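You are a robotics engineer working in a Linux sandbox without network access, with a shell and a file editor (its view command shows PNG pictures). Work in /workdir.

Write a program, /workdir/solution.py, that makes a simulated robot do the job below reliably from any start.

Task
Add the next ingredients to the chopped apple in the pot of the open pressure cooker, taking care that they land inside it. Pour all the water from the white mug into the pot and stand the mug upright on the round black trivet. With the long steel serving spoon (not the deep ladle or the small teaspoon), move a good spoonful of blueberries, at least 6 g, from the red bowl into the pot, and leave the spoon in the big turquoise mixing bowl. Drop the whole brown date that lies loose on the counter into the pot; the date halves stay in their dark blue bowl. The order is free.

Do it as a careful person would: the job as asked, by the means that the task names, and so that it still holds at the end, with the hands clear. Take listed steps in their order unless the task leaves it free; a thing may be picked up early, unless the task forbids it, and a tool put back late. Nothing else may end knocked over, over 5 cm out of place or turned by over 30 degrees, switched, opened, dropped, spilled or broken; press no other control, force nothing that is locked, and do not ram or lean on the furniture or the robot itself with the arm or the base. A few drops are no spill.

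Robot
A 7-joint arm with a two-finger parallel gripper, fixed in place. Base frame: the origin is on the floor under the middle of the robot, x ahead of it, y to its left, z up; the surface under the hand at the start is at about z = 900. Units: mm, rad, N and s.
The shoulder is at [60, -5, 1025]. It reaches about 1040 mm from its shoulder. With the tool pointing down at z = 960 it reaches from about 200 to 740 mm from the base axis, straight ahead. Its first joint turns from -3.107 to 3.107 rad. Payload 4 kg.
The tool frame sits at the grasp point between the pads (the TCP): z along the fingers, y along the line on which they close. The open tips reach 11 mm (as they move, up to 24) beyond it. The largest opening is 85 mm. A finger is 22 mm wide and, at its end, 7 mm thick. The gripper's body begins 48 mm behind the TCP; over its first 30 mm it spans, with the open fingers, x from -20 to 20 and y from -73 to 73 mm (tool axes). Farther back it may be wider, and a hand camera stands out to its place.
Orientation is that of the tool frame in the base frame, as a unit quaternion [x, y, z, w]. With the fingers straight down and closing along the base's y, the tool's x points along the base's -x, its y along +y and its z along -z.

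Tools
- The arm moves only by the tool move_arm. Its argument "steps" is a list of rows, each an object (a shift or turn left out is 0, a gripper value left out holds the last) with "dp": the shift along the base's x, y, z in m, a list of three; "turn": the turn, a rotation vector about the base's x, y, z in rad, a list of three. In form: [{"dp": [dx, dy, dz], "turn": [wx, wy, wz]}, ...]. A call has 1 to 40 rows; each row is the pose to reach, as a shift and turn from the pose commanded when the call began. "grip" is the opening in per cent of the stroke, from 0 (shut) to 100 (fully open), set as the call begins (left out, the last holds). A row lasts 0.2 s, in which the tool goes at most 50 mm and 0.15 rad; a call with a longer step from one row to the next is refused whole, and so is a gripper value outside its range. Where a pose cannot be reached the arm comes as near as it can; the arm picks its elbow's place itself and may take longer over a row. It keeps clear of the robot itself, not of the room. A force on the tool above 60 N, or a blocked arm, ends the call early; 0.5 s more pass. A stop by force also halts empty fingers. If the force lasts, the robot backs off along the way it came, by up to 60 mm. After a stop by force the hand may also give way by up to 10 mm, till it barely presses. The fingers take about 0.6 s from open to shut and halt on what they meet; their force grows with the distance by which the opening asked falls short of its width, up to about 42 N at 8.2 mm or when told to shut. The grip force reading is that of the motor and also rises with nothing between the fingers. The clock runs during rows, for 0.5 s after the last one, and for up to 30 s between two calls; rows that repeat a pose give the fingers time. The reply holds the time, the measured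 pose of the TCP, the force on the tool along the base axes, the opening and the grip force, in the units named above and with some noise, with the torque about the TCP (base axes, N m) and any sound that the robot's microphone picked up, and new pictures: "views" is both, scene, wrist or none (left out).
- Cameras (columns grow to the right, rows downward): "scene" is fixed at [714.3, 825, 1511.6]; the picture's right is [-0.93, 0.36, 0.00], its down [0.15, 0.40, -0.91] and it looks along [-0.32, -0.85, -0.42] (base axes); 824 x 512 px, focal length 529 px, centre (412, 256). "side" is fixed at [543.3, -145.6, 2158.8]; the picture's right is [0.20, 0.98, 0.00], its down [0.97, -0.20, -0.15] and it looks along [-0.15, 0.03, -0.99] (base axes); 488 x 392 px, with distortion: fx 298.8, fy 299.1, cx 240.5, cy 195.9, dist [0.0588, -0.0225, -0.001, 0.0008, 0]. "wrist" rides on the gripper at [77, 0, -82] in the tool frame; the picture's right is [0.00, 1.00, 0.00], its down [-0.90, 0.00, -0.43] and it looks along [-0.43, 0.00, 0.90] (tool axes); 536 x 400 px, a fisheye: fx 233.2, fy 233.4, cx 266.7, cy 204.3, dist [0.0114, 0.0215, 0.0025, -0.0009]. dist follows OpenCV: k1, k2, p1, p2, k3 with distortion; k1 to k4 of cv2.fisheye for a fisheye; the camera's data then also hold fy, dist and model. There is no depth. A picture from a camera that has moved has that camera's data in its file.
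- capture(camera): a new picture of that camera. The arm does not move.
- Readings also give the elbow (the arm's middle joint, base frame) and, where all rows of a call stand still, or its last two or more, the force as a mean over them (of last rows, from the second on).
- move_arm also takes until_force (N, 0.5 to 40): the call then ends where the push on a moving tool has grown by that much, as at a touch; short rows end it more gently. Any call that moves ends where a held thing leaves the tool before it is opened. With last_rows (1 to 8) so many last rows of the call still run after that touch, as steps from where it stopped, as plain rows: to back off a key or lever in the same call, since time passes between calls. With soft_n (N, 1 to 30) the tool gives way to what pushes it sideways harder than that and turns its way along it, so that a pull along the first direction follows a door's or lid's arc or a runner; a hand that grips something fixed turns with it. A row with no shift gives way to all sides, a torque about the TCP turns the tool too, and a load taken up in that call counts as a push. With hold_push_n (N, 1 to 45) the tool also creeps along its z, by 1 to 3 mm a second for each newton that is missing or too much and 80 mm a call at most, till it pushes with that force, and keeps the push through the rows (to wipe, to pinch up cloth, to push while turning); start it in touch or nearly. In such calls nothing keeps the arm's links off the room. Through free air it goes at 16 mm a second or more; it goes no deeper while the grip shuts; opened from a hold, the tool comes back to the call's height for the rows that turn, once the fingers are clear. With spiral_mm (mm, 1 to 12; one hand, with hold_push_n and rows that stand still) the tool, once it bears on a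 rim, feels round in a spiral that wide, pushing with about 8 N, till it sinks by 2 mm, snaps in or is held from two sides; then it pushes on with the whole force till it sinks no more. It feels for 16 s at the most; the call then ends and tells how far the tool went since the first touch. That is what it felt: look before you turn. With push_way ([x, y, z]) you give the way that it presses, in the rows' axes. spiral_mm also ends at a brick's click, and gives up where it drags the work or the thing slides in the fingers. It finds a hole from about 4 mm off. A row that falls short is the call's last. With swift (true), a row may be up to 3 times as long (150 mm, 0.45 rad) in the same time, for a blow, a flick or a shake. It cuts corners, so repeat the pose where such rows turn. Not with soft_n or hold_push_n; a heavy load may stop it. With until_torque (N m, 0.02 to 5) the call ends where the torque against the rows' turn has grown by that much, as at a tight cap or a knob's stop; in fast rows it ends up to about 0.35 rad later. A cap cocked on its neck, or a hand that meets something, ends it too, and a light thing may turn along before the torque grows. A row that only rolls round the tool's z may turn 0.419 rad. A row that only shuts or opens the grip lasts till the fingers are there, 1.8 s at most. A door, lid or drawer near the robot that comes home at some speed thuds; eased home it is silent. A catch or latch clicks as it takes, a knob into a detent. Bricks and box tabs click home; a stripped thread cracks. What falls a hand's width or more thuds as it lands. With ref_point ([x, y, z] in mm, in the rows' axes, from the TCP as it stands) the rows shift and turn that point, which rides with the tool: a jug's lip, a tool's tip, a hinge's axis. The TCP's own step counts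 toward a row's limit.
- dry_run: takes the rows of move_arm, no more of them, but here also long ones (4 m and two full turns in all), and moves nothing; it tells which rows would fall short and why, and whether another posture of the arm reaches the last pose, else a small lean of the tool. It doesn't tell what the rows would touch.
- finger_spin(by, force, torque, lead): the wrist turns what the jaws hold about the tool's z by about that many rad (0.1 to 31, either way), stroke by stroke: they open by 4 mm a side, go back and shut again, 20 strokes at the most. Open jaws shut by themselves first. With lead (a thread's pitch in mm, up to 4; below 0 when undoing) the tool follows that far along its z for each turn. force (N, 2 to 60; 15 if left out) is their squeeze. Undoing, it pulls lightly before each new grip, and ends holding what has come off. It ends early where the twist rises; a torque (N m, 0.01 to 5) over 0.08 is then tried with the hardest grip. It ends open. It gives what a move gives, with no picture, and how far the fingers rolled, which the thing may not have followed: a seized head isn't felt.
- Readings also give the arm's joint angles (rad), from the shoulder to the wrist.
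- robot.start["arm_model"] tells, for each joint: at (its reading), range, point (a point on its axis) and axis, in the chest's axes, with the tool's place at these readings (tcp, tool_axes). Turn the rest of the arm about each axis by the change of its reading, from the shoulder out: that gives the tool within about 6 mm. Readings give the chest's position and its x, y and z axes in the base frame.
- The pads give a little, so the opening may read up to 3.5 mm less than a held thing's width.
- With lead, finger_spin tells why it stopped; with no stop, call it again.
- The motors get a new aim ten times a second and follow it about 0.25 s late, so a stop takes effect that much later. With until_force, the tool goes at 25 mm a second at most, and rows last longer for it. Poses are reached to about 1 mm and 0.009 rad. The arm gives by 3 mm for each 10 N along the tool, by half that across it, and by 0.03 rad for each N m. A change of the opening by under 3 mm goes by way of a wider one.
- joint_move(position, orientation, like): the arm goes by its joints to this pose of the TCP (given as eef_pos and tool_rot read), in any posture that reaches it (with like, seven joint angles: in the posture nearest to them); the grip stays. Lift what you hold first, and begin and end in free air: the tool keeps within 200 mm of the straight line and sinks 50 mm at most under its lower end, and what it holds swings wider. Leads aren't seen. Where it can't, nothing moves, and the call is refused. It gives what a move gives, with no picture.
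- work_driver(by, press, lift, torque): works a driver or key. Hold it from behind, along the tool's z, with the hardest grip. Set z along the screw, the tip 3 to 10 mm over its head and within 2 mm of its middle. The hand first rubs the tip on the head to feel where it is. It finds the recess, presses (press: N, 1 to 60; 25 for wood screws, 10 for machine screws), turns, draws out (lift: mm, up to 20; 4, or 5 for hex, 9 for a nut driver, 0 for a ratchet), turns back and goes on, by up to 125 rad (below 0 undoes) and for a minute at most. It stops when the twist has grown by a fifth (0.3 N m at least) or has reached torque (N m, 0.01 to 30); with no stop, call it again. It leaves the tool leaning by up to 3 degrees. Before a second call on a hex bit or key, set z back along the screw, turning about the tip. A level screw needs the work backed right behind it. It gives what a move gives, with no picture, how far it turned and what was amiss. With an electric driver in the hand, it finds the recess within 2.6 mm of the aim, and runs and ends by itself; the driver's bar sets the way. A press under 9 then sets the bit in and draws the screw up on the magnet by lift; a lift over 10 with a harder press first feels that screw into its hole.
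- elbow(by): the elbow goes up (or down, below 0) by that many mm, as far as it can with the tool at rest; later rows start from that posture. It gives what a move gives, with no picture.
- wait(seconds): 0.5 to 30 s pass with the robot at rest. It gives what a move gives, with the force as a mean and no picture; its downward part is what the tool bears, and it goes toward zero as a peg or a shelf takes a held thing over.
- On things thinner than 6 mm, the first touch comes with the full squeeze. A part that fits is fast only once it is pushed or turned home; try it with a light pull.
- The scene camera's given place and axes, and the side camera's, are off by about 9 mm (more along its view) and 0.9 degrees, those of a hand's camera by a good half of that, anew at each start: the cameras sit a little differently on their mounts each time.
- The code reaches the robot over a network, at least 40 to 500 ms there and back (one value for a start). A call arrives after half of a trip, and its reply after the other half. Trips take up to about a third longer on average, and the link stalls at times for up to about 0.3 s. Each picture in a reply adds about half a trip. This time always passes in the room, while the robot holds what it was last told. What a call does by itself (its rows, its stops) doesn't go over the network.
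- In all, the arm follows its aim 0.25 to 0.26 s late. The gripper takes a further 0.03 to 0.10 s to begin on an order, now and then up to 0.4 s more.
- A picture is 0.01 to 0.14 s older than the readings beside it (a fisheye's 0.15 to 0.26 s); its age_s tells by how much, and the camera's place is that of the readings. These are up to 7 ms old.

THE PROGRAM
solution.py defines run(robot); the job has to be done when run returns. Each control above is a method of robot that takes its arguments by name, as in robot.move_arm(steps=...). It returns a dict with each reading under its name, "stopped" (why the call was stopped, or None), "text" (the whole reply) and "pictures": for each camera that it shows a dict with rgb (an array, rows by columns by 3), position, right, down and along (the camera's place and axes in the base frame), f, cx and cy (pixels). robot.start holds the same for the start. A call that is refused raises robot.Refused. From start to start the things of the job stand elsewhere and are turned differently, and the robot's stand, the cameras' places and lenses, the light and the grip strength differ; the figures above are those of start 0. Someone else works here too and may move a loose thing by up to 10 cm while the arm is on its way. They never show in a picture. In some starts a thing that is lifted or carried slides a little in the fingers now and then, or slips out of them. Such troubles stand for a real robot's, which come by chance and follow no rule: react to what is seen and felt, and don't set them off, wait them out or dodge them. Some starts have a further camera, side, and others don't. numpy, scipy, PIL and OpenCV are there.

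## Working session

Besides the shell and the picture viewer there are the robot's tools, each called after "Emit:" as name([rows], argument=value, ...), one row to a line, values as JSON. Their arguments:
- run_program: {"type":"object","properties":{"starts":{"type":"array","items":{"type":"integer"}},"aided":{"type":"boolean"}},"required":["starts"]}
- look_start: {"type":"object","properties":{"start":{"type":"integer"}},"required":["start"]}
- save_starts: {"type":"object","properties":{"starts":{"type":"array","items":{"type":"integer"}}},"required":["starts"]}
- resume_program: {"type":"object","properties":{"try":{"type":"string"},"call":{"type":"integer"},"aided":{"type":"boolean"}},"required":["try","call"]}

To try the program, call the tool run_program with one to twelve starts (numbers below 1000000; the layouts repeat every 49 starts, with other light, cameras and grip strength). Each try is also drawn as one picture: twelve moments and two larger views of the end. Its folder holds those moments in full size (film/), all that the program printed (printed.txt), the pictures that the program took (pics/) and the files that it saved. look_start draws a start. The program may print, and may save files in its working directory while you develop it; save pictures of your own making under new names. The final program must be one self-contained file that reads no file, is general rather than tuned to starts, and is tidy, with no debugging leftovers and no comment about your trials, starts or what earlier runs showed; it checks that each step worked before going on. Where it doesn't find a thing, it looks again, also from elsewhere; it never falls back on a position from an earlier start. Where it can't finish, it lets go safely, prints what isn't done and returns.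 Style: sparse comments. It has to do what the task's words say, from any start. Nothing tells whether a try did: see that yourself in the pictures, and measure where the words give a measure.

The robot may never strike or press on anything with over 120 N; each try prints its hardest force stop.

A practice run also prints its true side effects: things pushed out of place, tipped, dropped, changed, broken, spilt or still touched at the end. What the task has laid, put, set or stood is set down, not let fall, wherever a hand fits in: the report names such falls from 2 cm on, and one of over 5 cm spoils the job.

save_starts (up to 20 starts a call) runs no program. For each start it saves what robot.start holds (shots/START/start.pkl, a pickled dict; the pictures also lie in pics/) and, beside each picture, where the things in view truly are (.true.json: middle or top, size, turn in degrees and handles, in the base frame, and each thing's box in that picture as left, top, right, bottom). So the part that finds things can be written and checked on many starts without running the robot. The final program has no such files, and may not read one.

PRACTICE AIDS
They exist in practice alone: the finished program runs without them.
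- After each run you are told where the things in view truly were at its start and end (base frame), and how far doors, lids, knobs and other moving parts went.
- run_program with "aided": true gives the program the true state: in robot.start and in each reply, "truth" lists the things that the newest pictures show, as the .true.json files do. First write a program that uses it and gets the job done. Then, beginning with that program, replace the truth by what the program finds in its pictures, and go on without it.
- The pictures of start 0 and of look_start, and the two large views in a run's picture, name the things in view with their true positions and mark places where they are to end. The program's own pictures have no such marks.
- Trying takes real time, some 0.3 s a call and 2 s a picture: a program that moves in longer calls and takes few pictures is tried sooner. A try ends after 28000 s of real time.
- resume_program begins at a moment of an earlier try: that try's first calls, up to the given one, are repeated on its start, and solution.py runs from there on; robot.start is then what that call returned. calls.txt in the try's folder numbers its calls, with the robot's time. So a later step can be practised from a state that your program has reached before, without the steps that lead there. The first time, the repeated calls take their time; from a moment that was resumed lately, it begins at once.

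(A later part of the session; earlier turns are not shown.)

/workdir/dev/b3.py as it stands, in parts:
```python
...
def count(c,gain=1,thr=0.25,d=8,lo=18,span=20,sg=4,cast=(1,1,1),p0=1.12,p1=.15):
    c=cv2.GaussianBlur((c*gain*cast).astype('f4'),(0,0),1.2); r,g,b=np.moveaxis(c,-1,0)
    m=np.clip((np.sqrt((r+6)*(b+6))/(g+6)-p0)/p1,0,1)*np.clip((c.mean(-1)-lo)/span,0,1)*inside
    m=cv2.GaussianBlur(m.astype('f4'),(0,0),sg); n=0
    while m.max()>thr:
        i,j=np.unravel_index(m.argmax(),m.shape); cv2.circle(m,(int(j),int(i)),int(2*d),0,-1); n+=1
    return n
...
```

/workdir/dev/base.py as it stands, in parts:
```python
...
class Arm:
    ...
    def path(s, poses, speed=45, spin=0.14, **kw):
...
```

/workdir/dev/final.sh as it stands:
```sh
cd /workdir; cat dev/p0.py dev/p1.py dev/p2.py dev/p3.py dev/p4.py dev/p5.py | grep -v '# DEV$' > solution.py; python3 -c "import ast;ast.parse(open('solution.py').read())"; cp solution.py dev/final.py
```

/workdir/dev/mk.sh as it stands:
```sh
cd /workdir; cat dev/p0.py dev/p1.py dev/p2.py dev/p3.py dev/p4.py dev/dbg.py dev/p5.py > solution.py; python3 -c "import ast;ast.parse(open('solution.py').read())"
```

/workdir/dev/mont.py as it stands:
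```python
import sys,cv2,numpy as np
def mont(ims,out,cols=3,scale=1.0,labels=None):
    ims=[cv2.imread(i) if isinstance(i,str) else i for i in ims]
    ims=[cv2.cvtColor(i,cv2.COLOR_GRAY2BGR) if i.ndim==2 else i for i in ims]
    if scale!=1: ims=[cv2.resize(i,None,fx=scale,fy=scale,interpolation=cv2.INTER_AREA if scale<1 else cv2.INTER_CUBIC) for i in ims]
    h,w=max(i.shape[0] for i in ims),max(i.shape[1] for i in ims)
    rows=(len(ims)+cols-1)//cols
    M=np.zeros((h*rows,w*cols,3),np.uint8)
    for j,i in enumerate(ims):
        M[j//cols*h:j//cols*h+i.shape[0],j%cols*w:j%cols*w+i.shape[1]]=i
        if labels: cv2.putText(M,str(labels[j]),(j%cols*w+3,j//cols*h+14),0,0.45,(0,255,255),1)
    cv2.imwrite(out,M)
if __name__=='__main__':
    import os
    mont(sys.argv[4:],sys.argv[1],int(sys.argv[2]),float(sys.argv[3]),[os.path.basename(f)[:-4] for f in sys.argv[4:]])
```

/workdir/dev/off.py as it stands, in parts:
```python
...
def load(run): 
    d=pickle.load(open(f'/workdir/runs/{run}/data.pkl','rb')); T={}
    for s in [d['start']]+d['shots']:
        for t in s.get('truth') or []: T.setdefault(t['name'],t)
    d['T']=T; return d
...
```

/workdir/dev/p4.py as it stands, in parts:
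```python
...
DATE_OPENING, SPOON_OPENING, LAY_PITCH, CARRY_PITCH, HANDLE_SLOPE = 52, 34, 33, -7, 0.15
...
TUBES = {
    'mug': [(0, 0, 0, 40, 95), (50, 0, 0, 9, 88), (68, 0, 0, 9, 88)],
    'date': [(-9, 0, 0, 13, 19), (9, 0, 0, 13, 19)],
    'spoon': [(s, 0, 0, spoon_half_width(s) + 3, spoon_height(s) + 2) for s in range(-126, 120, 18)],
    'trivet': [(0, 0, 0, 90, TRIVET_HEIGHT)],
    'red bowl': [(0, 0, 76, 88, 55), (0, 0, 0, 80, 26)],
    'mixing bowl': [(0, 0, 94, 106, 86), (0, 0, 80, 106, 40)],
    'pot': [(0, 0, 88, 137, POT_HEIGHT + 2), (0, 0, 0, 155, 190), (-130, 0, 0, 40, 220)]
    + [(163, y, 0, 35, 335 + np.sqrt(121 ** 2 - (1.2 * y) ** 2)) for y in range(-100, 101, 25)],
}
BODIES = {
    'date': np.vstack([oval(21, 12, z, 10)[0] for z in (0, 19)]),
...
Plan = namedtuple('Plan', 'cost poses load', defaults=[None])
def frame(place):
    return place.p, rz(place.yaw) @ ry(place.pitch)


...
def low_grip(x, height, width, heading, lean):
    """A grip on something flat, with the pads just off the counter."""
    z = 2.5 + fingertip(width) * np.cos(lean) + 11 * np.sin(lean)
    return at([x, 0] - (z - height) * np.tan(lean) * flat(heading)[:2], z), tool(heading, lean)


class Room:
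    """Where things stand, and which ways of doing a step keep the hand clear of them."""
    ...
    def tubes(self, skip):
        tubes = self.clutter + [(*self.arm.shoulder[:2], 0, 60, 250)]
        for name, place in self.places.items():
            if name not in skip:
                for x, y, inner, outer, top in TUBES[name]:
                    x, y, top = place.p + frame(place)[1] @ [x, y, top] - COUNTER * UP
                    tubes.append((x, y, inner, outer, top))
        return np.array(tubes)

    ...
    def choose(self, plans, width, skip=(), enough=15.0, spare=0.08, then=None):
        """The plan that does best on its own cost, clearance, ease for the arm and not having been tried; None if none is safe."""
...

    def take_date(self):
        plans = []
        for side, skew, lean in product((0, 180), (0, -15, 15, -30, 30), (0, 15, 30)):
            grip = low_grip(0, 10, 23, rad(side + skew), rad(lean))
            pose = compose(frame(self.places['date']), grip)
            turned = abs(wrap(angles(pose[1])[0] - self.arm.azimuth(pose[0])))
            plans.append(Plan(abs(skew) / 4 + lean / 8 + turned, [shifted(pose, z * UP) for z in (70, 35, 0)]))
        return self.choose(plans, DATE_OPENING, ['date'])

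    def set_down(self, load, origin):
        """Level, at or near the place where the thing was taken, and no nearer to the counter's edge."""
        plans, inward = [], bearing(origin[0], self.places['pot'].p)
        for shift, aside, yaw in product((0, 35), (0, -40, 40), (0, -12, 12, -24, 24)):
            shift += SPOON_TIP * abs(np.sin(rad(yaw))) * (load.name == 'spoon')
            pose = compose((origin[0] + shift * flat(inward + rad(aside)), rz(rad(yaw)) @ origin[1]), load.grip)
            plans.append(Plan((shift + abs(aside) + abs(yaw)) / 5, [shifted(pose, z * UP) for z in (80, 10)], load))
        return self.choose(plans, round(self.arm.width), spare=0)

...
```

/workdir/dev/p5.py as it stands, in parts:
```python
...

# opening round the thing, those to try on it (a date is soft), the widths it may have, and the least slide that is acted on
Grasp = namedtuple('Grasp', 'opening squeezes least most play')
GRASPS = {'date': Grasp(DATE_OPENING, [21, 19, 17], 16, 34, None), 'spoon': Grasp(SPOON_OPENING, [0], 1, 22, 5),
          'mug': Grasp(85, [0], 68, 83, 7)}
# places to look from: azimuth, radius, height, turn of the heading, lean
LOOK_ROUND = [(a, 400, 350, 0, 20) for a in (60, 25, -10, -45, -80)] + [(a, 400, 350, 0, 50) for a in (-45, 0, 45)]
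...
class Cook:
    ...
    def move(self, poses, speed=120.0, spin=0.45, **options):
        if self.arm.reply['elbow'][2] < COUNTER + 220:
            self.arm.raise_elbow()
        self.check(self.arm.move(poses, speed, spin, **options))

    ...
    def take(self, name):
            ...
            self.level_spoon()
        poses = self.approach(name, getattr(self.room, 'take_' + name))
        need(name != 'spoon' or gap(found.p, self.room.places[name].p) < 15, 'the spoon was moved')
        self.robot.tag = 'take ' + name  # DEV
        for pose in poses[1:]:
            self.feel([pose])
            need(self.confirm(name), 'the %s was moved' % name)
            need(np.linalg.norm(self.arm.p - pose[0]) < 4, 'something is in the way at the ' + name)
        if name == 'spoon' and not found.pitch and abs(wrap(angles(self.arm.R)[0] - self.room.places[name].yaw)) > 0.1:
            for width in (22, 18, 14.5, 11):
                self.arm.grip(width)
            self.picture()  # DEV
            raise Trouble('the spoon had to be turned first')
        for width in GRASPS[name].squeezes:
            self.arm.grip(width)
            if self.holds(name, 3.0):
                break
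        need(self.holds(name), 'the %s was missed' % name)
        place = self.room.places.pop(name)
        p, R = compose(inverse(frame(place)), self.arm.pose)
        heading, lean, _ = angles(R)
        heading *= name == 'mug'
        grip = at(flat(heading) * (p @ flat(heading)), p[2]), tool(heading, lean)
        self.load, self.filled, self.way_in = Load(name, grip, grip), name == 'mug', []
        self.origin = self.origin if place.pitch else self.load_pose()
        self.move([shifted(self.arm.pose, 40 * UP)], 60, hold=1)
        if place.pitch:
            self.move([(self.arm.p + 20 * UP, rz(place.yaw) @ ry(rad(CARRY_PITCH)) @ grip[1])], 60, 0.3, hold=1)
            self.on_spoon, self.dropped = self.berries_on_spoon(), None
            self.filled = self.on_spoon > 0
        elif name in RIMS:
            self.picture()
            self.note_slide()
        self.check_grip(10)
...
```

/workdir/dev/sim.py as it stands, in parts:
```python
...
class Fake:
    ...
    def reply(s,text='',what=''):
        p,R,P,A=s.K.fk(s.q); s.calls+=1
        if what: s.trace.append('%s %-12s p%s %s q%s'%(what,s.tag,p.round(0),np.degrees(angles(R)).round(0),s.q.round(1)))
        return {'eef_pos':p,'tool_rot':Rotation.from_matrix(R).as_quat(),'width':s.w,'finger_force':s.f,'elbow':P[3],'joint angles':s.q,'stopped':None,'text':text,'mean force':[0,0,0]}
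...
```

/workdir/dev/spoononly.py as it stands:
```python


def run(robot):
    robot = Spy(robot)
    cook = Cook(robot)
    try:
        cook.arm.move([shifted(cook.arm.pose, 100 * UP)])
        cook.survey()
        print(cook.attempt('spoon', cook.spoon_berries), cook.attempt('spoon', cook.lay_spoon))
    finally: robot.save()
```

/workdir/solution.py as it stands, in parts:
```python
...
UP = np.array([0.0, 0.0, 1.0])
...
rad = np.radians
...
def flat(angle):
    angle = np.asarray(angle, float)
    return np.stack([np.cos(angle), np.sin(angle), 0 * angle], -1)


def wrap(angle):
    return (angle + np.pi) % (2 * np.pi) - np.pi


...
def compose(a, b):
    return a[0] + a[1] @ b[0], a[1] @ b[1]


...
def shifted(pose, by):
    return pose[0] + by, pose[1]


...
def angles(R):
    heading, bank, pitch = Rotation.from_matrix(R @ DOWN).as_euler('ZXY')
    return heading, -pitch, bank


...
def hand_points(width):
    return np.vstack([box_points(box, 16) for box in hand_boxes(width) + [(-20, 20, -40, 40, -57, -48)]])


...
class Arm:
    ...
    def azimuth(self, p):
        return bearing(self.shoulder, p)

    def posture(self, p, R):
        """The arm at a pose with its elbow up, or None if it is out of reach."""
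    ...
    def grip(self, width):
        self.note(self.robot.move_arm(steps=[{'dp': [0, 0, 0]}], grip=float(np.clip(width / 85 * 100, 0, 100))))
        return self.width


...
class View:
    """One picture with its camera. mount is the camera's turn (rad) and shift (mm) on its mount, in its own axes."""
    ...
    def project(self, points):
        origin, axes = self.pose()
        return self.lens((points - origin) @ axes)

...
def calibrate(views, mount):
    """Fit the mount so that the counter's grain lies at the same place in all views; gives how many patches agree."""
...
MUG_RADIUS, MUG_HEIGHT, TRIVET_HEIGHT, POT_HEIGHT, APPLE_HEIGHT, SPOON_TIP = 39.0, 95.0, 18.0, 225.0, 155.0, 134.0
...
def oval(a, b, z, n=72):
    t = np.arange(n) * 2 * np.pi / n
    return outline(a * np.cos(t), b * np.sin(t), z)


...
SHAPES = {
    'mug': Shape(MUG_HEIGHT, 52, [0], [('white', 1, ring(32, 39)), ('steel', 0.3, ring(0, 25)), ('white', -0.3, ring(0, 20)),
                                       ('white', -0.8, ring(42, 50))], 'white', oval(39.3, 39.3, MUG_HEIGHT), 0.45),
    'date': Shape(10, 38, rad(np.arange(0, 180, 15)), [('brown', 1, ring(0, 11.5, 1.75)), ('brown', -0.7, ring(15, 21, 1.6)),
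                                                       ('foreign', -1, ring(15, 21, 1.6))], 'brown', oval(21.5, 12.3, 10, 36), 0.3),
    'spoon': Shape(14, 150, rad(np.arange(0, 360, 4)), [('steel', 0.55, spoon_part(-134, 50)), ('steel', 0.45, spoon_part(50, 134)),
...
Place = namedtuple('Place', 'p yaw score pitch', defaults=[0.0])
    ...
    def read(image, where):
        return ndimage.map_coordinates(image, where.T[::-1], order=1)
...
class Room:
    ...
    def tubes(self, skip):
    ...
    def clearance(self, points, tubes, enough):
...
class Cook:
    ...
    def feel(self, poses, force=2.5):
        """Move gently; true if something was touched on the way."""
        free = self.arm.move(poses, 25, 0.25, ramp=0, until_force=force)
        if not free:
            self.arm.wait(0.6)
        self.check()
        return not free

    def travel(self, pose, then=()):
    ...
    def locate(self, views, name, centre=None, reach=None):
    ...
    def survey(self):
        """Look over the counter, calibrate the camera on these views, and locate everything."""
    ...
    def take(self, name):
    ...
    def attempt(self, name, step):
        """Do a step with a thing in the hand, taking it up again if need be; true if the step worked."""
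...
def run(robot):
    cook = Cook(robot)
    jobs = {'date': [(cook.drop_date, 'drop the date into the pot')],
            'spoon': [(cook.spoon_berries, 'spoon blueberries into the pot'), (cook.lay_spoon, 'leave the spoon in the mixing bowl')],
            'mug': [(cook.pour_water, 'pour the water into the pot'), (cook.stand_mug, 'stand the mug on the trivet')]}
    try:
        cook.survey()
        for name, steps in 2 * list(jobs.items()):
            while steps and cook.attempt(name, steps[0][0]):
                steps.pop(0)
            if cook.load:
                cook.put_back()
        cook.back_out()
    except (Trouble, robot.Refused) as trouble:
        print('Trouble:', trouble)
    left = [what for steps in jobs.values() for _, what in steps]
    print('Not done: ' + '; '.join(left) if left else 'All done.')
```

```bash
cd /workdir; export OMP_NUM_THREADS=1; ls runs/044_start141/pics | grep wrist.png | tail -4; cat > dev/k1.py <<'E'
import sys,json; sys.path.insert(0,'/workdir/dev')
from mont import mont
exec(open('/workdir/solution.py').read())
import glob
fs=sorted(glob.glob('/workdir/runs/044_start141/pics/*_wrist.png'))
ims=[]
for f in [fs[-1],fs[-2],fs[-3],'/workdir/runs/044_start141/pics/100_wrist.png']:
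    d=json.load(open(f[:-4]+'.json')); im=cv2.imread(f); d['rgb']=im[...,::-1].copy(); d['position']=np.array(d['position'])
    v=View(d,np.zeros(6)); im=cv2.resize(np.clip((im/255.)**0.7*255,0,255).astype('u1'),None,fx=1.5,fy=1.5)
    for r,z,c in ((155,0,(0,0,255)),(135,0,(0,255,0)),(115,0,(255,255,0)),(137,190,(255,0,255))):
        for p in v.project(oval(r,r,900+z,90)[0]+[832,-150,0])*1.5: cv2.circle(im,tuple(int(x) for x in p),1,c,-1)
    cv2.circle(im,tuple(int(x) for x in v.project(np.array([714,-37,910.]))*1.5),2,(0,255,255),-1)
    ims.append(im)
mont(ims,'/workdir/v/a.png',2,0.8)
E
python3 dev/k1.py
```

```text
435_wrist.png
438_wrist.png
443_wrist.png
448_wrist.png
```

View /workdir/v/a.png

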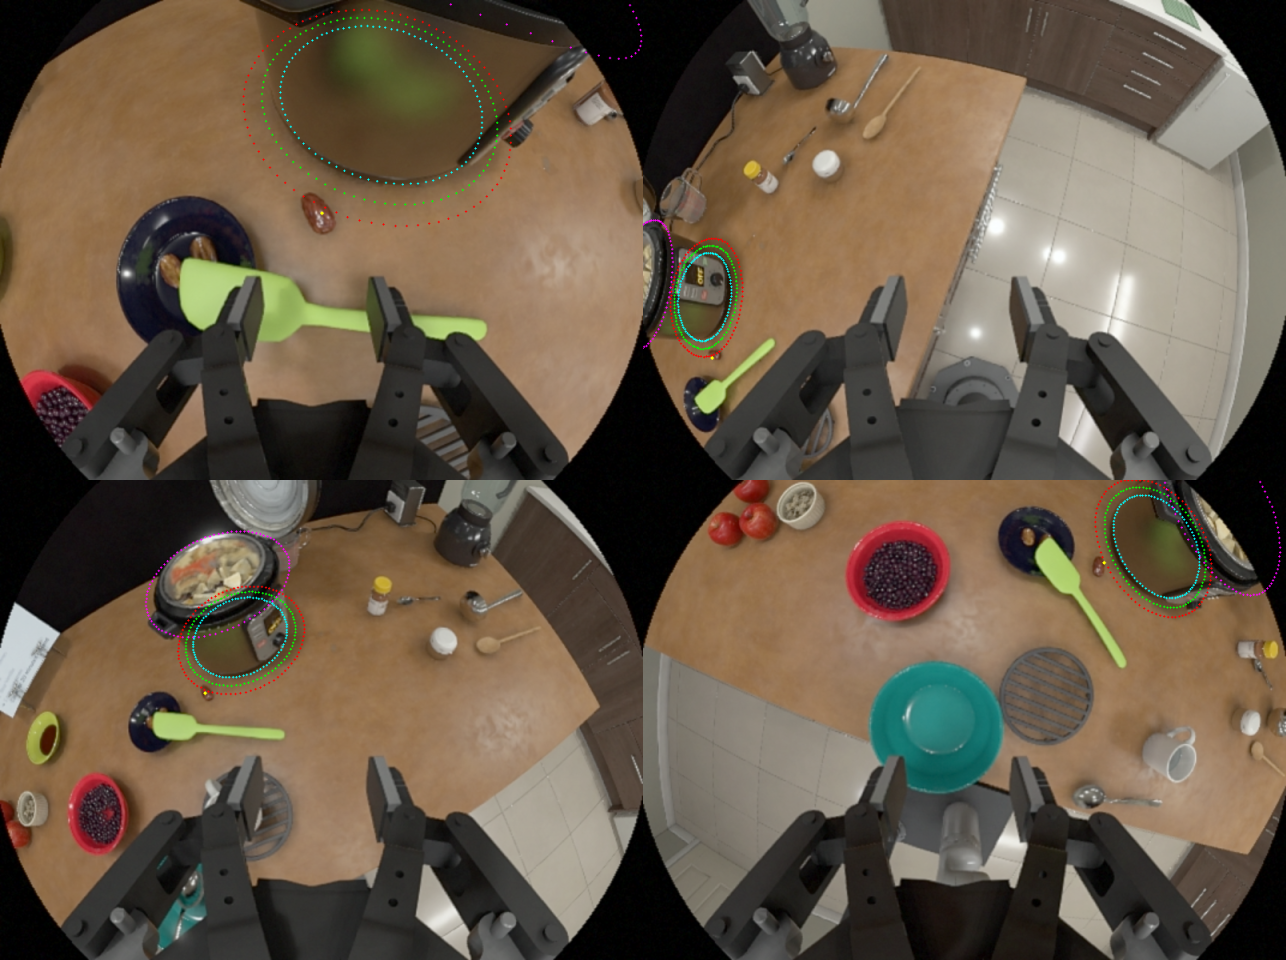

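```bash
cd /workdir; export OMP_NUM_THREADS=1; for i in 0 1 2 3 4 5; do cp dev/p$i.py dev/old/p${i}_v2.py; done
python3 - <<'E'
p=open('dev/p4.py').read()
old="""    'pot': [(0, 0, 88, 137, POT_HEIGHT + 2), (0, 0, 0, 155, 190), (-130, 0, 0, 40, 220)]
    + [(163, y, 0, 35, 335 + np.sqrt(121 ** 2 - (1.2 * y) ** 2)) for y in range(-100, 101, 25)],
}
"""
new="""    'pot': [(0, 0, 0, 122, 190), (-130, 0, 0, 40, 220)]
    + [(163, y, 0, 35, 335 + np.sqrt(121 ** 2 - (1.2 * y) ** 2)) for y in range(-100, 101, 25)],
}
# The cooker's rim and handles, which overhang its body.
COLLAR = [(0, 0, 88, 137, POT_HEIGHT + 2), (0, 0, 0, 155, 190)]
"""
assert old in p; p=p.replace(old,new)
old="for x, y, inner, outer, top in TUBES[name]:"
assert old in p; p=p.replace(old,"for x, y, inner, outer, top in COLLAR * (name == 'pot' and 'collar' not in skip) + TUBES[name]:")
a=p.index("    def take_date(self):"); b=p.index("    def set_down(")
p=p[:a]+'''    def take_date(self):
        """From above, or else slantwise, which also reaches under the cooker's collar."""
        def plans(leans, skews, slant):
            for side, skew, lean in product((0, 180), skews, leans):
                pose = compose(frame(self.places['date']), low_grip(0, 10, 23, rad(side + skew), rad(lean)))
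                heading = angles(pose[1])[0]
                cost = abs(skew) / 4 + lean / 8 + abs(wrap(heading - self.arm.azimuth(pose[0])))
                yield Plan(cost, [shifted(pose, z * UP + slant * (6 - z) * flat(heading)) for z in (70, 35, 0)])
        return (self.choose(plans((0, 15, 30), (0, -15, 15, -30, 30), 0), DATE_OPENING, ['date'])
                or self.choose(plans((40, 50), range(-45, 46, 15), 1.2), DATE_OPENING, ['date', 'collar']))

'''+p[b:]
open('dev/p4.py','w').write(p)
p=open('dev/p5.py').read()
old="self.move([shifted(self.arm.pose, 40 * UP)], 60, hold=1)"
assert p.count(old)==1; p=p.replace(old,"self.move([poses[0] if name == 'date' else shifted(self.arm.pose, 40 * UP)], 60, hold=1)")
open('dev/p5.py','w').write(p)
E
sh dev/final.sh
cat > dev/k2.py <<'E'
import pickle
exec(open('/workdir/solution.py').read())
class R: start=pickle.load(open('/workdir/shots/2/start.pkl','rb'))
room=Room(Arm(R))
P=lambda x,y,a=0:Place(np.array([x,y,900.]),rad(a),1)
room.places={'pot':P(832,-150,16),'trivet':P(440,-30),'red bowl':P(554,293),'mixing bowl':P(330,140),'mug':P(430,-321,-13),'date':P(714,-37,-169)}
pl=room.take_date(); print(pl.cost,[(p.round(),np.degrees(angles(Q)).round()) for p,Q in pl.poses])
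for r in (140,150,165,180,200):
    print(r,[''.join('.' if not pl else 'S' if angles(pl.poses[0][1])[1]>0.6 else 'o' for y in range(0,180,30) for pl in [room.places.update(date=P(832+r*np.cos(rad(b)),-150+r*np.sin(rad(b)),y)) or room.take_date()]) for b in (130,150,170,190,220)])
E
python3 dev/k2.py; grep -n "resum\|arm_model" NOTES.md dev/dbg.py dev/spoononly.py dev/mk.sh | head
```

```text
17.233882881950745 [(array([638.,  14., 998.]), array([-34.,  40.,   0.])), (array([673.,  -9., 963.]), array([-34.,  40.,   0.])), (array([707., -33., 928.]), array([-34.,  40.,   0.]))]
140 ['S..SSS', 'S...SS', '......', '......', '......']
150 ['S.SSSS', 'SS.SSS', '......', '......', '......']
165 ['SSSSSS', 'SSSSSS', 'SS.SSS', '......', '......']
180 ['SSSSSS', 'SSSSSS', 'SSSSSS', 'SS..SS', 'SSSS.S']
200 ['ooSooo', 'oSSSoo', 'oooooo', 'SSSSSS', 'oooSSS']
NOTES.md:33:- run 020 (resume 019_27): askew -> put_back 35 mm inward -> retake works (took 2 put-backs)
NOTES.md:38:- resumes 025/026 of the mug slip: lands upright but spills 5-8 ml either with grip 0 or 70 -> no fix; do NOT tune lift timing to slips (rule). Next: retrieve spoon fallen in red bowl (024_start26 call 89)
```

```bash
cd /workdir; sed -i 's/in 2 \* list(jobs.items())/in list(jobs.items())[:1]/' solution.py; grep -n "jobs.items" solution.py
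```

```text
1334:        for name, steps in list(jobs.items())[:1]:
```

Emit:
resume_program(try="044_start141", call=56)

```text
start 141: the program ran to its end; ended at 459 s after 205 calls; force stops 0; side effects: none; picture: runs/045_start141/film.png
truly, at the start (base frame, mm): mug middle [449.0, -325.0, 947.0], turned -13.0 degrees; inner pot middle [832.0, -150.0, 1056.0], turned -57.0 degrees; trivet middle [440.0, -30.0, 909.0], turned -90.0 degrees; serving spoon middle [299.0, -294.0, 911.0], turned 98.0 degrees; blueberry bowl middle [554.0, 293.0, 928.0], turned -95.0 degrees; mixing bowl middle [330.0, 140.0, 943.0], turned -90.0 degrees; date middle [306.0, -21.0, 910.0], turned 178.0 degrees; spatula middle [617.0, -35.0, 927.0], turned 64.0 degrees; pressure key middle [709.0, -186.0, 1053.0], slid to -0.0 (shut 0.0, open 2.0); steam key middle [709.0, -186.0, 1032.0], slid to -0.0 (shut 0.0, open 2.0); stop key middle [709.0, -186.0, 1004.0], slid to -0.0 (shut 0.0, open 2.0); date bowl middle [693.0, 92.0, 919.0], turned -90.0 degrees; apple piece middle [765.0, -126.0, 1047.0], turned -58.0 degrees; date half middle [703.0, 73.0, 912.0], turned 0.0 degrees; minutes dial middle [719.0, -225.0, 976.0], turned to 0.0 degrees (shut 0.0, open 270.0); date half middle [703.0, 107.0, 912.0], turned 26.0 degrees
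truly, at the end (base frame, mm): mug middle [449.0, -325.0, 947.0], turned -13.0 degrees; inner pot middle [832.0, -150.0, 1056.0], turned -57.0 degrees; trivet middle [440.0, -30.0, 909.0], turned -90.0 degrees; serving spoon middle [299.0, -294.0, 911.0], turned 98.0 degrees; blueberry bowl middle [554.0, 293.0, 928.0], turned -95.0 degrees; mixing bowl middle [330.0, 140.0, 943.0], turned -90.0 degrees; date middle [629.0, -50.0, 911.0], turned -125.0 degrees
truly, parts that move: pressure key slides from 0 (shut) to 2 (open) mm: -0 at the start, -0 to -0 on the way, -0 at the end; steam key slides from 0 (shut) to 2 (open) mm: -0 at the start, -0 to -0 on the way, -0 at the end; stop key slides from 0 (shut) to 2 (open) mm: -0 at the start, -0 to -0 on the way, -0 at the end; minutes dial turns from 0 (shut) to 270 (open) degrees: 0 at the start, 0 to 0 on the way, 0 at the end; simmer key slides from 0 (shut) to 2 (open) mm: -0 at the start, -0 to -0 on the way, -0 at the end; dial turns from 0 (shut) to 355 (open) degrees: 0 at the start, 0 to 0 on the way, 0 at the end; warm key slides from 0 (shut) to 2 (open) mm: -0 at the start, -0 to -0 on the way, -0 at the end; start key slides from 0 (shut) to 2 (open) mm: -0 at the start, -0 to -0 on the way, -0 at the end
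Trouble: the date was not found
Trouble: the date was not found
Trouble: the date was not found
Not done: drop the date into the pot; spoon blueberries into the pot; leave the spoon in the mixing bowl; pour the water into the pot; stand the mug on the trivet
```

```bash
cd /workdir; sh dev/final.sh; grep -n "jobs.items" solution.py; ls runs | tail -2
```

```text
1334:        for name, steps in 2 * list(jobs.items()):
044_start146
045_start141
```

```bash
cd /workdir; grep -n "jobs.items" solution.py; cmp solution.py dev/final.py; ls runs/045_start141/pics | grep wrist.png | tr '\n' ' '; python3 dev/mont.py v/a.png 4 0.6 $(ls runs/045_start141/pics/*_wrist.png | sed -n 2,13p)
```

```text
1334:        for name, steps in 2 * list(jobs.items()):
075_wrist.png 078_wrist.png 082_wrist.png 085_wrist.png 089_wrist.png 094_wrist.png 098_wrist.png 101_wrist.png 105_wrist.png 108_wrist.png 112_wrist.png 117_wrist.png 120_wrist.png 124_wrist.png 127_wrist.png 130_wrist.png 135_wrist.png 138_wrist.png 141_wrist.png 147_wrist.png 152_wrist.png 156_wrist.png 161_wrist.png 167_wrist.png 170_wrist.png 173_wrist.png 177_wrist.png 180_wrist.png 184_wrist.png 188_wrist.png 191_wrist.png 196_wrist.png 202_wrist.png 205_wrist.png 208_wrist.png 211_wrist.png 215_wrist.png 219_wrist.png 222_wrist.png 225_wrist.png 231_wrist.png 235_wrist.png 238_wrist.png 241_wrist.png 245_wrist.png 248_wrist.png 252_wrist.png 255_wrist.png 258_wrist.png 264_wrist.png 269_wrist.png 272_wrist.png 275_wrist.png 279_wrist.png 282_wrist.png 286_wrist.png 289_wrist.png 292_wrist.png 297_wrist.png 
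```

View /workdir/v/a.png

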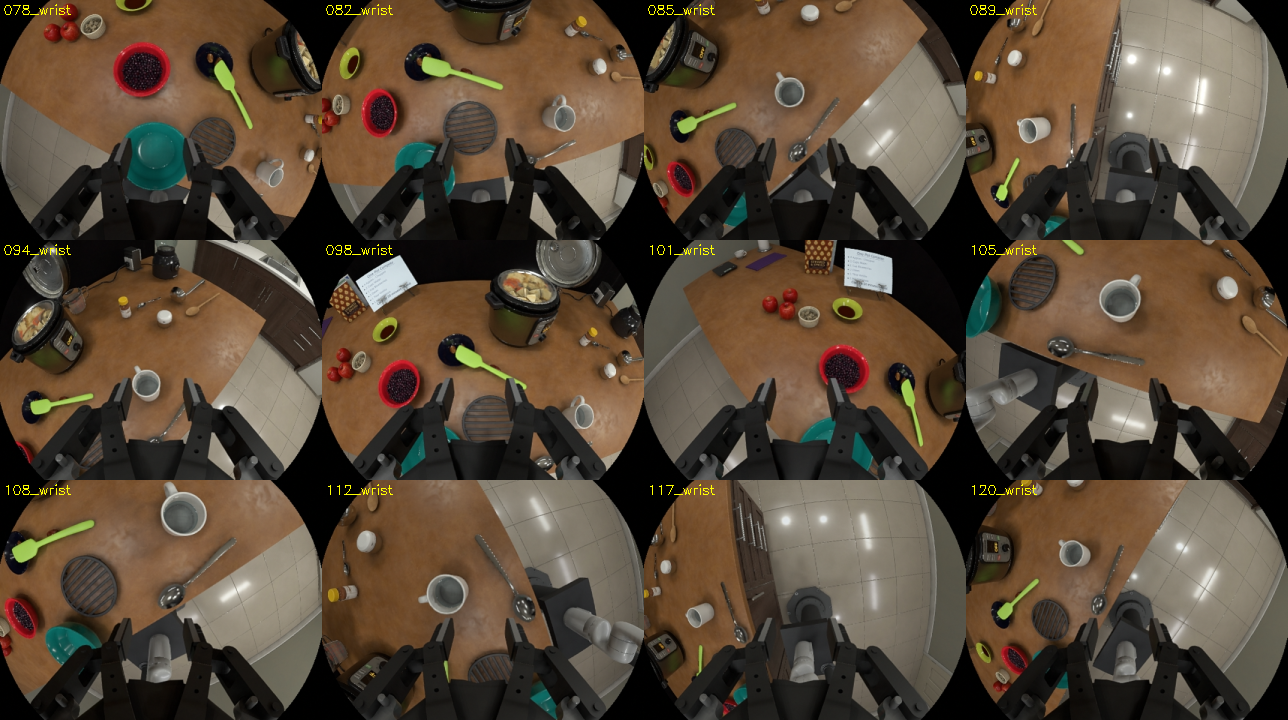

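```bash
cd /workdir; cat >> solution.py <<'E'


def run(robot):
    cook = Cook(robot)
    cook.survey()
    room = cook.room
    ch = room.choose
    room.choose = lambda plans, w, skip=(), **k: None if list(skip) == ['date'] else ch(plans, w, skip, **k)
    cook.take('date')
    print('slanted grip', np.degrees(angles(cook.arm.R)).round(), cook.arm.width, cook.arm.reply['finger_force'])
    room.choose = ch
    place = Place(room.places['pot'].p + [-115, 108, 0], rad(-25), 1)
    room.places['date'] = place
    poses = room.take_date().poses
    room.places.pop('date')
    cook.travel(poses[0])
    cook.move(poses[1:2])
    print('touch', cook.feel([shifted(poses[2], 2 * UP)]))
    cook.load = None
    cook.arm.grip(52)
    cook.move(poses[1::-1])
    room.places['date'] = place
    print(cook.attempt('date', cook.drop_date))
E
```

```text
(no output)
```

Emit:
resume_program(try="044_start100", call=2)

```text
start 100: the program ran to its end; ended at 214 s after 109 calls; force stops 0; side effects: none; picture: runs/046_start100/film.png
truly, at the start (base frame, mm): mug middle [469.0, -568.0, 947.0], turned -56.0 degrees; inner pot middle [832.0, -150.0, 1056.0], turned -57.0 degrees; trivet middle [440.0, -30.0, 909.0], turned -90.0 degrees; serving spoon middle [266.0, -263.0, 911.0], turned -90.0 degrees; blueberry bowl middle [530.0, 190.0, 928.0], turned -90.0 degrees; mixing bowl middle [330.0, 140.0, 943.0], turned -90.0 degrees; date middle [313.0, -77.0, 910.0], turned -88.0 degrees; pressure key middle [709.0, -186.0, 1053.0], slid to -0.0 (shut 0.0, open 2.0); spatula middle [617.0, -35.0, 927.0], turned 64.0 degrees; steam key middle [709.0, -186.0, 1032.0], slid to -0.0 (shut 0.0, open 2.0); stop key middle [709.0, -186.0, 1004.0],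 slid to -0.0 (shut 0.0, open 2.0); apple piece middle [765.0, -126.0, 1047.0], turned -58.0 degrees; apple piece middle [767.0, -178.0, 1040.0], turned 76.0 degrees; minutes dial middle [719.0, -225.0, 976.0], turned to 0.0 degrees (shut 0.0, open 270.0); apple piece middle [785.0, -176.0, 1057.0], turned 129.0 degrees; apple piece middle [802.0, -95.0, 1050.0], turned -147.0 degrees
truly, at the end (base frame, mm): mug middle [469.0, -568.0, 947.0], turned -56.0 degrees; inner pot middle [832.0, -150.0, 1056.0], turned -57.0 degrees; trivet middle [440.0, -30.0, 909.0], turned -90.0 degrees; serving spoon middle [266.0, -263.0, 911.0], turned -90.0 degrees; blueberry bowl middle [530.0, 190.0, 928.0], turned -90.0 degrees; mixing bowl middle [330.0, 140.0, 943.0], turned -90.0 degrees; date middle [719.0, -40.0, 910.0], turned -154.0 degrees; spatula middle [613.0, -31.0, 927.0], turned 66.0 degrees; date half middle [703.0, 73.0, 912.0], turned 0.0 degrees; date bowl middle [693.0, 92.0, 919.0], turned -91.0 degrees; apple piece middle [765.0, -126.0, 1047.0], turned -58.0 degrees; date half middle [703.0, 107.0, 912.0], turned 25.0 degrees; apple piece middle [802.0, -95.0, 1050.0], turned -147.0 degrees; steam key middle [709.0, -186.0, 1032.0], slid to -0.0 (shut 0.0, open 2.0); pressure key middle [709.0, -186.0, 1053.0], slid to -0.0 (shut 0.0, open 2.0); stop key middle [709.0, -186.0, 1004.0], slid to -0.0 (shut 0.0, open 2.0)
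truly, parts that move: pressure key slides from 0 (shut) to 2 (open) mm: -0 at the start, -0 to -0 on the way, -0 at the end; steam key slides from 0 (shut) to 2 (open) mm: -0 at the start, -0 to -0 on the way, -0 at the end; stop key slides from 0 (shut) to 2 (open) mm: -0 at the start, -0 to -0 on the way, -0 at the end; minutes dial turns from 0 (shut) to 270 (open) degrees: 0 at the start, 0 to 0 on the way, 0 at the end; simmer key slides from 0 (shut) to 2 (open) mm: -0 at the start, -0 to -0 on the way, -0 at the end; dial turns from 0 (shut) to 355 (open) degrees: 0 at the start, 0 to 0 on the way, 0 at the end; warm key slides from 0 (shut) to 2 (open) mm: -0 at the start, -0 to -0 on the way, -0 at the end; pantry cupboard door turns from 0 (shut) to 108 (open) degrees: 0 at the start, 0 to 0 on the way, 0 at the end
slanted grip [60. 40. -0.] 24.8 15.4
touch False
Trouble: there is no room at the date
Trouble: there is no room at the date
Trouble: there is no room at the date
False
```

```bash
cd /workdir; sh dev/final.sh; grep -c "def run" solution.py; R=$(ls -d runs/* | tail -1); python3 dev/mont.py v/a.png 4 0.6 $(ls $R/pics/*_wrist.png | tail -12)
```

```text
1
```

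View /workdir/v/a.png

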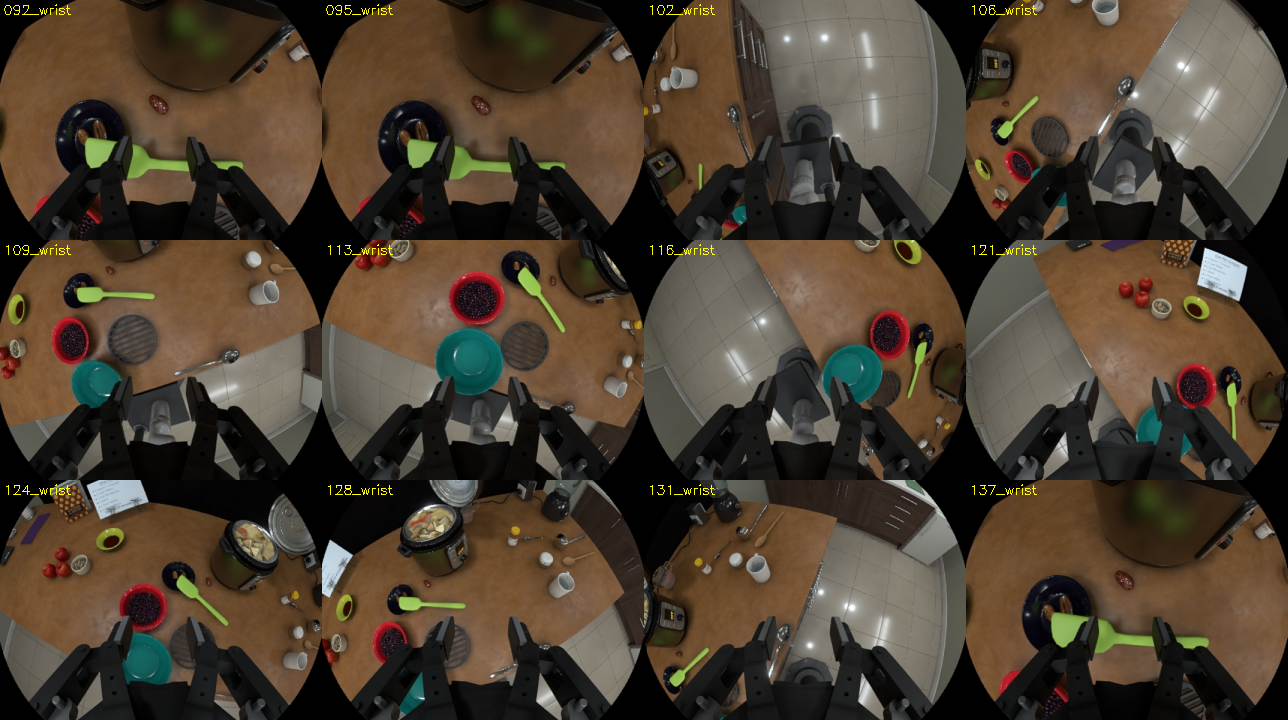

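```bash
cd /workdir; export OMP_NUM_THREADS=1; python3 - <<'E'
p=open('dev/p4.py').read()
old="range(-45, 46, 15), 1.2)"; assert old in p
p=p.replace(old,"range(-90, 90, 15), 1.2)")
open('dev/p4.py','w').write(p)
p=open('dev/p5.py').read()
def rep(a,b):
    global p
    assert p.count(a)==1,a
    p=p.replace(a,b)
rep("""# opening round the thing, those to try on it (a date is soft), the widths it may have, and the least slide that is acted on
Grasp = namedtuple('Grasp', 'opening squeezes least most play')
GRASPS = {'date': Grasp(DATE_OPENING, [21, 19, 17], 16, 34, None), 'spoon': Grasp(SPOON_OPENING, [0], 1, 22, 5),
          'mug': Grasp(85, [0], 68, 83, 7)}
""","""# opening round the thing, the widths it may have, and the least slide that is acted on
Grasp = namedtuple('Grasp', 'opening least most play')
GRASPS = {'date': Grasp(DATE_OPENING, 16, 45, None), 'spoon': Grasp(SPOON_OPENING, 1, 22, 5), 'mug': Grasp(85, 68, 83, 7)}
""")
rep("""        if name == 'spoon' and not found.pitch and abs(wrap(angles(self.arm.R)[0] - self.room.places[name].yaw)) > 0.1:
""","""        skew = wrap(angles(self.arm.R)[0] - self.room.places[name].yaw)
        if name == 'spoon' and not found.pitch and abs(skew) > 0.1:
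""")
rep("""        for width in GRASPS[name].squeezes:
""","""        # A date is soft, so the pads close on it in steps, from a little under its width between them.
        across = 2 * np.hypot(21.5 * np.sin(skew), 12.3 * np.cos(skew))
        for width in np.arange(max(across - 9.4, 21), 16, -2) if name == 'date' else [0]:
""")
open('dev/p5.py','w').write(p)
E
sh dev/final.sh; grep -n squeezes solution.py; python3 dev/k2.py; sed -n 50,72p runs/046_start100/calls.txt | tr '\n' ';'
cat >> solution.py <<'E'


def run(robot):
    cook = Cook(robot)
    cook.arm.move([shifted(cook.arm.pose, 120 * UP - [60, 0, 0])])
    cook.survey()
    cook.take('date')
    print('grip', np.degrees(angles(cook.arm.R)).round(), cook.arm.width, cook.arm.reply['finger_force'])
    print(cook.attempt('date', cook.drop_date))
E
```

```text
17.233882881950745 [(array([638.,  14., 998.]), array([-34.,  40.,   0.])), (array([673.,  -9., 963.]), array([-34.,  40.,   0.])), (array([707., -33., 928.]), array([-34.,  40.,   0.]))]
140 ['SSSSSS', 'SSSSSS', '......', '......', '......']
150 ['SSSSSS', 'SSSSSS', '......', '......', '......']
165 ['SSSSSS', 'SSSSSS', 'SSSSSS', '......', '......']
180 ['SSSSSS', 'SSSSSS', 'SSSSSS', 'SSSSSS', 'SSSSSS']
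200 ['ooSooo', 'oSSSoo', 'oooooo', 'SSSSSS', 'oooSSS']
50 109.8 s move_arm;51 110.0 s capture;52 113.3 s move_arm;53 113.5 s capture;54 115.5 s move_arm;55 118.9 s move_arm;56 120.6 s move_arm;57 123.6 s joint_move;58 126.2 s joint_move;59 128.6 s joint_move;60 131.9 s move_arm;61 133.6 s move_arm;62 136.6 s move_arm;63 137.8 s move_arm;64 139.9 s move_arm;65 140.8 s move_arm;66 143.9 s move_arm;67 146.5 s joint_move;68 149.7 s joint_move;69 151.2 s move_arm;70 151.5 s capture;71 152.7 s move_arm;72 154.2 s move_arm;
```

Emit:
resume_program(try="046_start100", call=70)

```text
start 100: the program crashed; ended at 235 s after 42 calls; force stops 0; side effects: none; picture: runs/047_start100/film.png
truly, at the start (base frame, mm): mug middle [469.0, -568.0, 947.0], turned -56.0 degrees; inner pot middle [832.0, -150.0, 1056.0], turned -57.0 degrees; trivet middle [440.0, -30.0, 909.0], turned -90.0 degrees; serving spoon middle [266.0, -263.0, 911.0], turned -90.0 degrees; blueberry bowl middle [530.0, 190.0, 928.0], turned -90.0 degrees; mixing bowl middle [330.0, 140.0, 943.0], turned -90.0 degrees; date middle [313.0, -77.0, 910.0], turned -88.0 degrees; pressure key middle [709.0, -186.0, 1053.0], slid to -0.0 (shut 0.0, open 2.0); spatula middle [617.0, -35.0, 927.0], turned 64.0 degrees; steam key middle [709.0, -186.0, 1032.0], slid to -0.0 (shut 0.0, open 2.0); stop key middle [709.0, -186.0, 1004.0], slid to -0.0 (shut 0.0, open 2.0); apple piece middle [765.0, -126.0, 1047.0], turned -58.0 degrees; apple piece middle [767.0, -178.0, 1040.0], turned 76.0 degrees; minutes dial middle [719.0, -225.0, 976.0], turned to 0.0 degrees (shut 0.0, open 270.0); apple piece middle [785.0, -176.0, 1057.0], turned 129.0 degrees; apple piece middle [802.0, -95.0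, 1050.0], turned -147.0 degrees
truly, at the end (base frame, mm): mug middle [469.0, -568.0, 947.0], turned -56.0 degrees; inner pot middle [832.0, -150.0, 1056.0], turned -57.0 degrees; trivet middle [440.0, -30.0, 909.0], turned -90.0 degrees; serving spoon middle [266.0, -263.0, 911.0], turned -90.0 degrees; blueberry bowl middle [530.0, 190.0, 928.0], turned -90.0 degrees; mixing bowl middle [330.0, 140.0, 943.0], turned -90.0 degrees; date middle [721.0, -42.0, 910.0], turned -164.0 degrees; spatula middle [614.0, -32.0, 927.0], turned 66.0 degrees; date half middle [703.0, 73.0, 912.0], turned 0.0 degrees; apple piece middle [765.0, -126.0, 1047.0], turned -58.0 degrees; date bowl middle [693.0, 92.0, 919.0], turned -91.0 degrees; apple piece middle [802.0, -95.0, 1050.0], turned -147.0 degrees; date half middle [703.0, 107.0, 912.0], turned 25.0 degrees; steam key middle [709.0, -186.0, 1032.0], slid to -0.0 (shut 0.0, open 2.0); stop key middle [709.0, -186.0, 1004.0], slid to -0.0 (shut 0.0, open 2.0); pressure key middle [709.0, -186.0, 1053.0], slid to -0.0 (shut 0.0, open 2.0)
truly, parts that move: pressure key slides from 0 (shut) to 2 (open) mm: -0 at the start, -0 to -0 on the way, -0 at the end; steam key slides from 0 (shut) to 2 (open) mm: -0 at the start, -0 to -0 on the way, -0 at the end; stop key slides from 0 (shut) to 2 (open) mm: -0 at the start, -0 to -0 on the way, -0 at the end; minutes dial turns from 0 (shut) to 270 (open) degrees: 0 at the start, 0 to 0 on the way, 0 at the end; dial turns from 0 (shut) to 355 (open) degrees: 0 at the start, 0 to 0 on the way, 0 at the end; start key slides from 0 (shut) to 2 (open) mm: -0 at the start, -0 to -0 on the way, -0 at the end; pantry cupboard door turns from 0 (shut) to 108 (open) degrees: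 0 at the start, 0 to 0 on the way, 0 at the end; simmer key slides from 0 (shut) to 2 (open) mm: -0 at the start, -0 to -0 on the way, -0 at the end
Traceback (most recent call last):
  File "solution.py", line 1352, in run
    cook.take('date')
    ~~~~~~~~~^^^^^^^^
  File "solution.py", line 1145, in take
    poses = self.approach(name, getattr(self.room, 'take_' + name))
  File "solution.py", line 1110, in approach
    poses = need(planner(), 'there is no room at the ' + name).poses
            ~~~~^^^^^^^^^^^^^^^^^^^^^^^^^^^^^^^^^^^^^^^^^^^^^^
  File "solution.py", line 934, in need
    raise kind(trouble)
<run_path>.Trouble: there is no room at the date
```

```bash
cd /workdir; sh dev/final.sh; grep -c "def run" solution.py; R=$(ls -d runs/* | tail -1); python3 dev/mont.py v/a.png 3 0.6 $(ls $R/pics/*_wrist.png | tail -6)
```

```text
1
```

View /workdir/v/a.png

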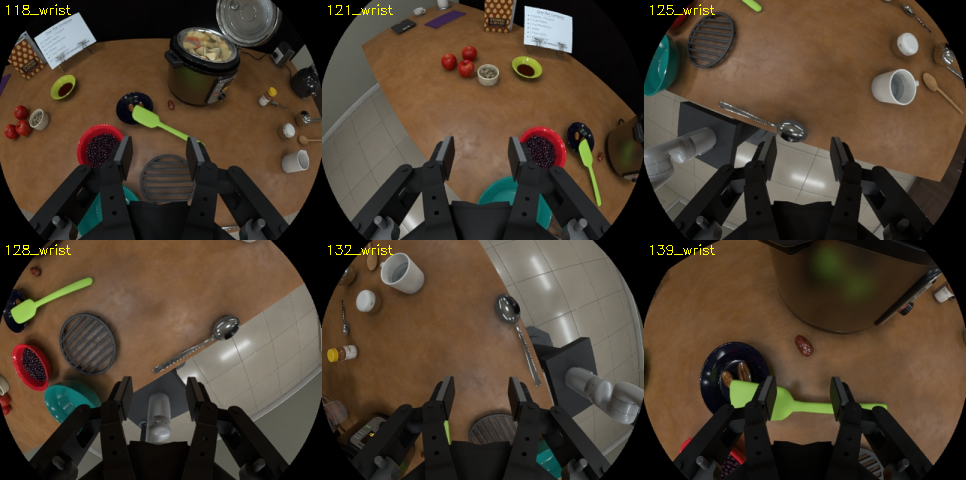

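```bash
cd /workdir; export OMP_NUM_THREADS=1; cat > dev/k3.py <<'E'
import pickle,json,glob
exec(open('/workdir/solution.py').read())
np.set_printoptions(precision=2,suppress=True)
class R: start=pickle.load(open('/workdir/shots/2/start.pkl','rb'))
c=Cook(R); room=c.room
def V(f):
    d=json.load(open(f[:-4]+'.json')); d['rgb']=cv2.imread(f)[...,::-1].copy(); d['position']=np.array(d['position']); return View(d,c.mount)
vs=[V(f) for f in sorted(glob.glob('/workdir/runs/047_start100/pics/*_wrist.png'))[-12:]]
print(calibrate(vs[:-1],c.mount))
for n in SHAPES: print(n,c.locate(vs[:-1],n), room.places.get(n))
print(c.locate(vs[-1:],'date',room.places['date'].p,140))
print(room.take_date())
tb=room.tubes(['date','collar'])
for lean in (40,50):
  for h in (-60,-45,-30,-15):
    p,Q=low_grip(0,10,23,rad(h),rad(lean)); p=p+room.places['date'].p+7.2*flat(rad(h)); s=c.arm.posture(p,Q)
    print(lean,h,s and (round(s.margin,2),round(s.bend,2)),[round(room.clearance(p+z*UP-1.2*z*flat(rad(h))+hand_points(52)@Q.T,tb,15)) for z in (70,35,0)])
E
python3 dev/k3.py
```

```text
1369
mug Place(p=array([ 456. , -551.9,  900. ]), yaw=0, score=0.6967529654502869, pitch=0.0) Place(p=array([ 456. , -551.9,  900. ]), yaw=np.float64(5.340707511102648), score=0.6967529654502869, pitch=0.0)
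date Place(p=array([720. , -41.9, 900. ]), yaw=np.float64(0.2617993877991494), score=0.7041605114936829, pitch=0.0) Place(p=array([720. , -41.9, 900. ]), yaw=np.float64(0.2617993877991494), score=0.7041605114936829, pitch=0.0)
spoon Place(p=array([ 267. , -263.9,  900. ]), yaw=np.float64(4.6774823953448035), score=0.6645672917366028, pitch=0.0) Place(p=array([ 267. , -263.9,  900. ]), yaw=np.float64(4.6774823953448035), score=0.6645672917366028, pitch=0.0)
trivet Place(p=array([438. , -29.9, 900. ]), yaw=0, score=0.7745891213417053, pitch=0.0) Place(p=array([438. , -29.9, 900. ]), yaw=0, score=0.7745891213417053, pitch=0.0)
red bowl Place(p=array([528. , 189.1, 900. ]), yaw=0, score=0.783624529838562, pitch=0.0) Place(p=array([528. , 189.1, 900. ]), yaw=0, score=0.783624529838562, pitch=0.0)
mixing bowl Place(p=array([330. , 141.1, 900. ]), yaw=0, score=0.6881940364837646, pitch=0.0) Place(p=array([330. , 141.1, 900. ]), yaw=0, score=0.6881940364837646, pitch=0.0)
pot Place(p=array([ 831. , -149.9,  900. ]), yaw=0, score=0.9315024614334106, pitch=0.0) Place(p=array([ 831. , -149.9,  900. ]), yaw=np.float64(5.270894341022875), score=0.9315024614334106, pitch=0.0)
None
None
40 -60 (np.float64(1.03), np.float64(0.69)) [15, 3, 0]
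40 -45 (np.float64(1.03), np.float64(0.46)) [15, 10, 0]
40 -30 (np.float64(0.88), np.float64(0.27)) [15, 15, 0]
40 -15 (np.float64(0.79), np.float64(0.15)) [15, 15, 0]
50 -60 (np.float64(1.0), np.float64(0.51)) [15, 11, 0]
50 -45 (np.float64(0.91), np.float64(0.22)) [15, 15, 0]
50 -30 (np.float64(0.72), np.float64(-0.03)) [15, 15, 0]
50 -15 (np.float64(0.61), np.float64(-0.2)) [15, 15, 0]
```

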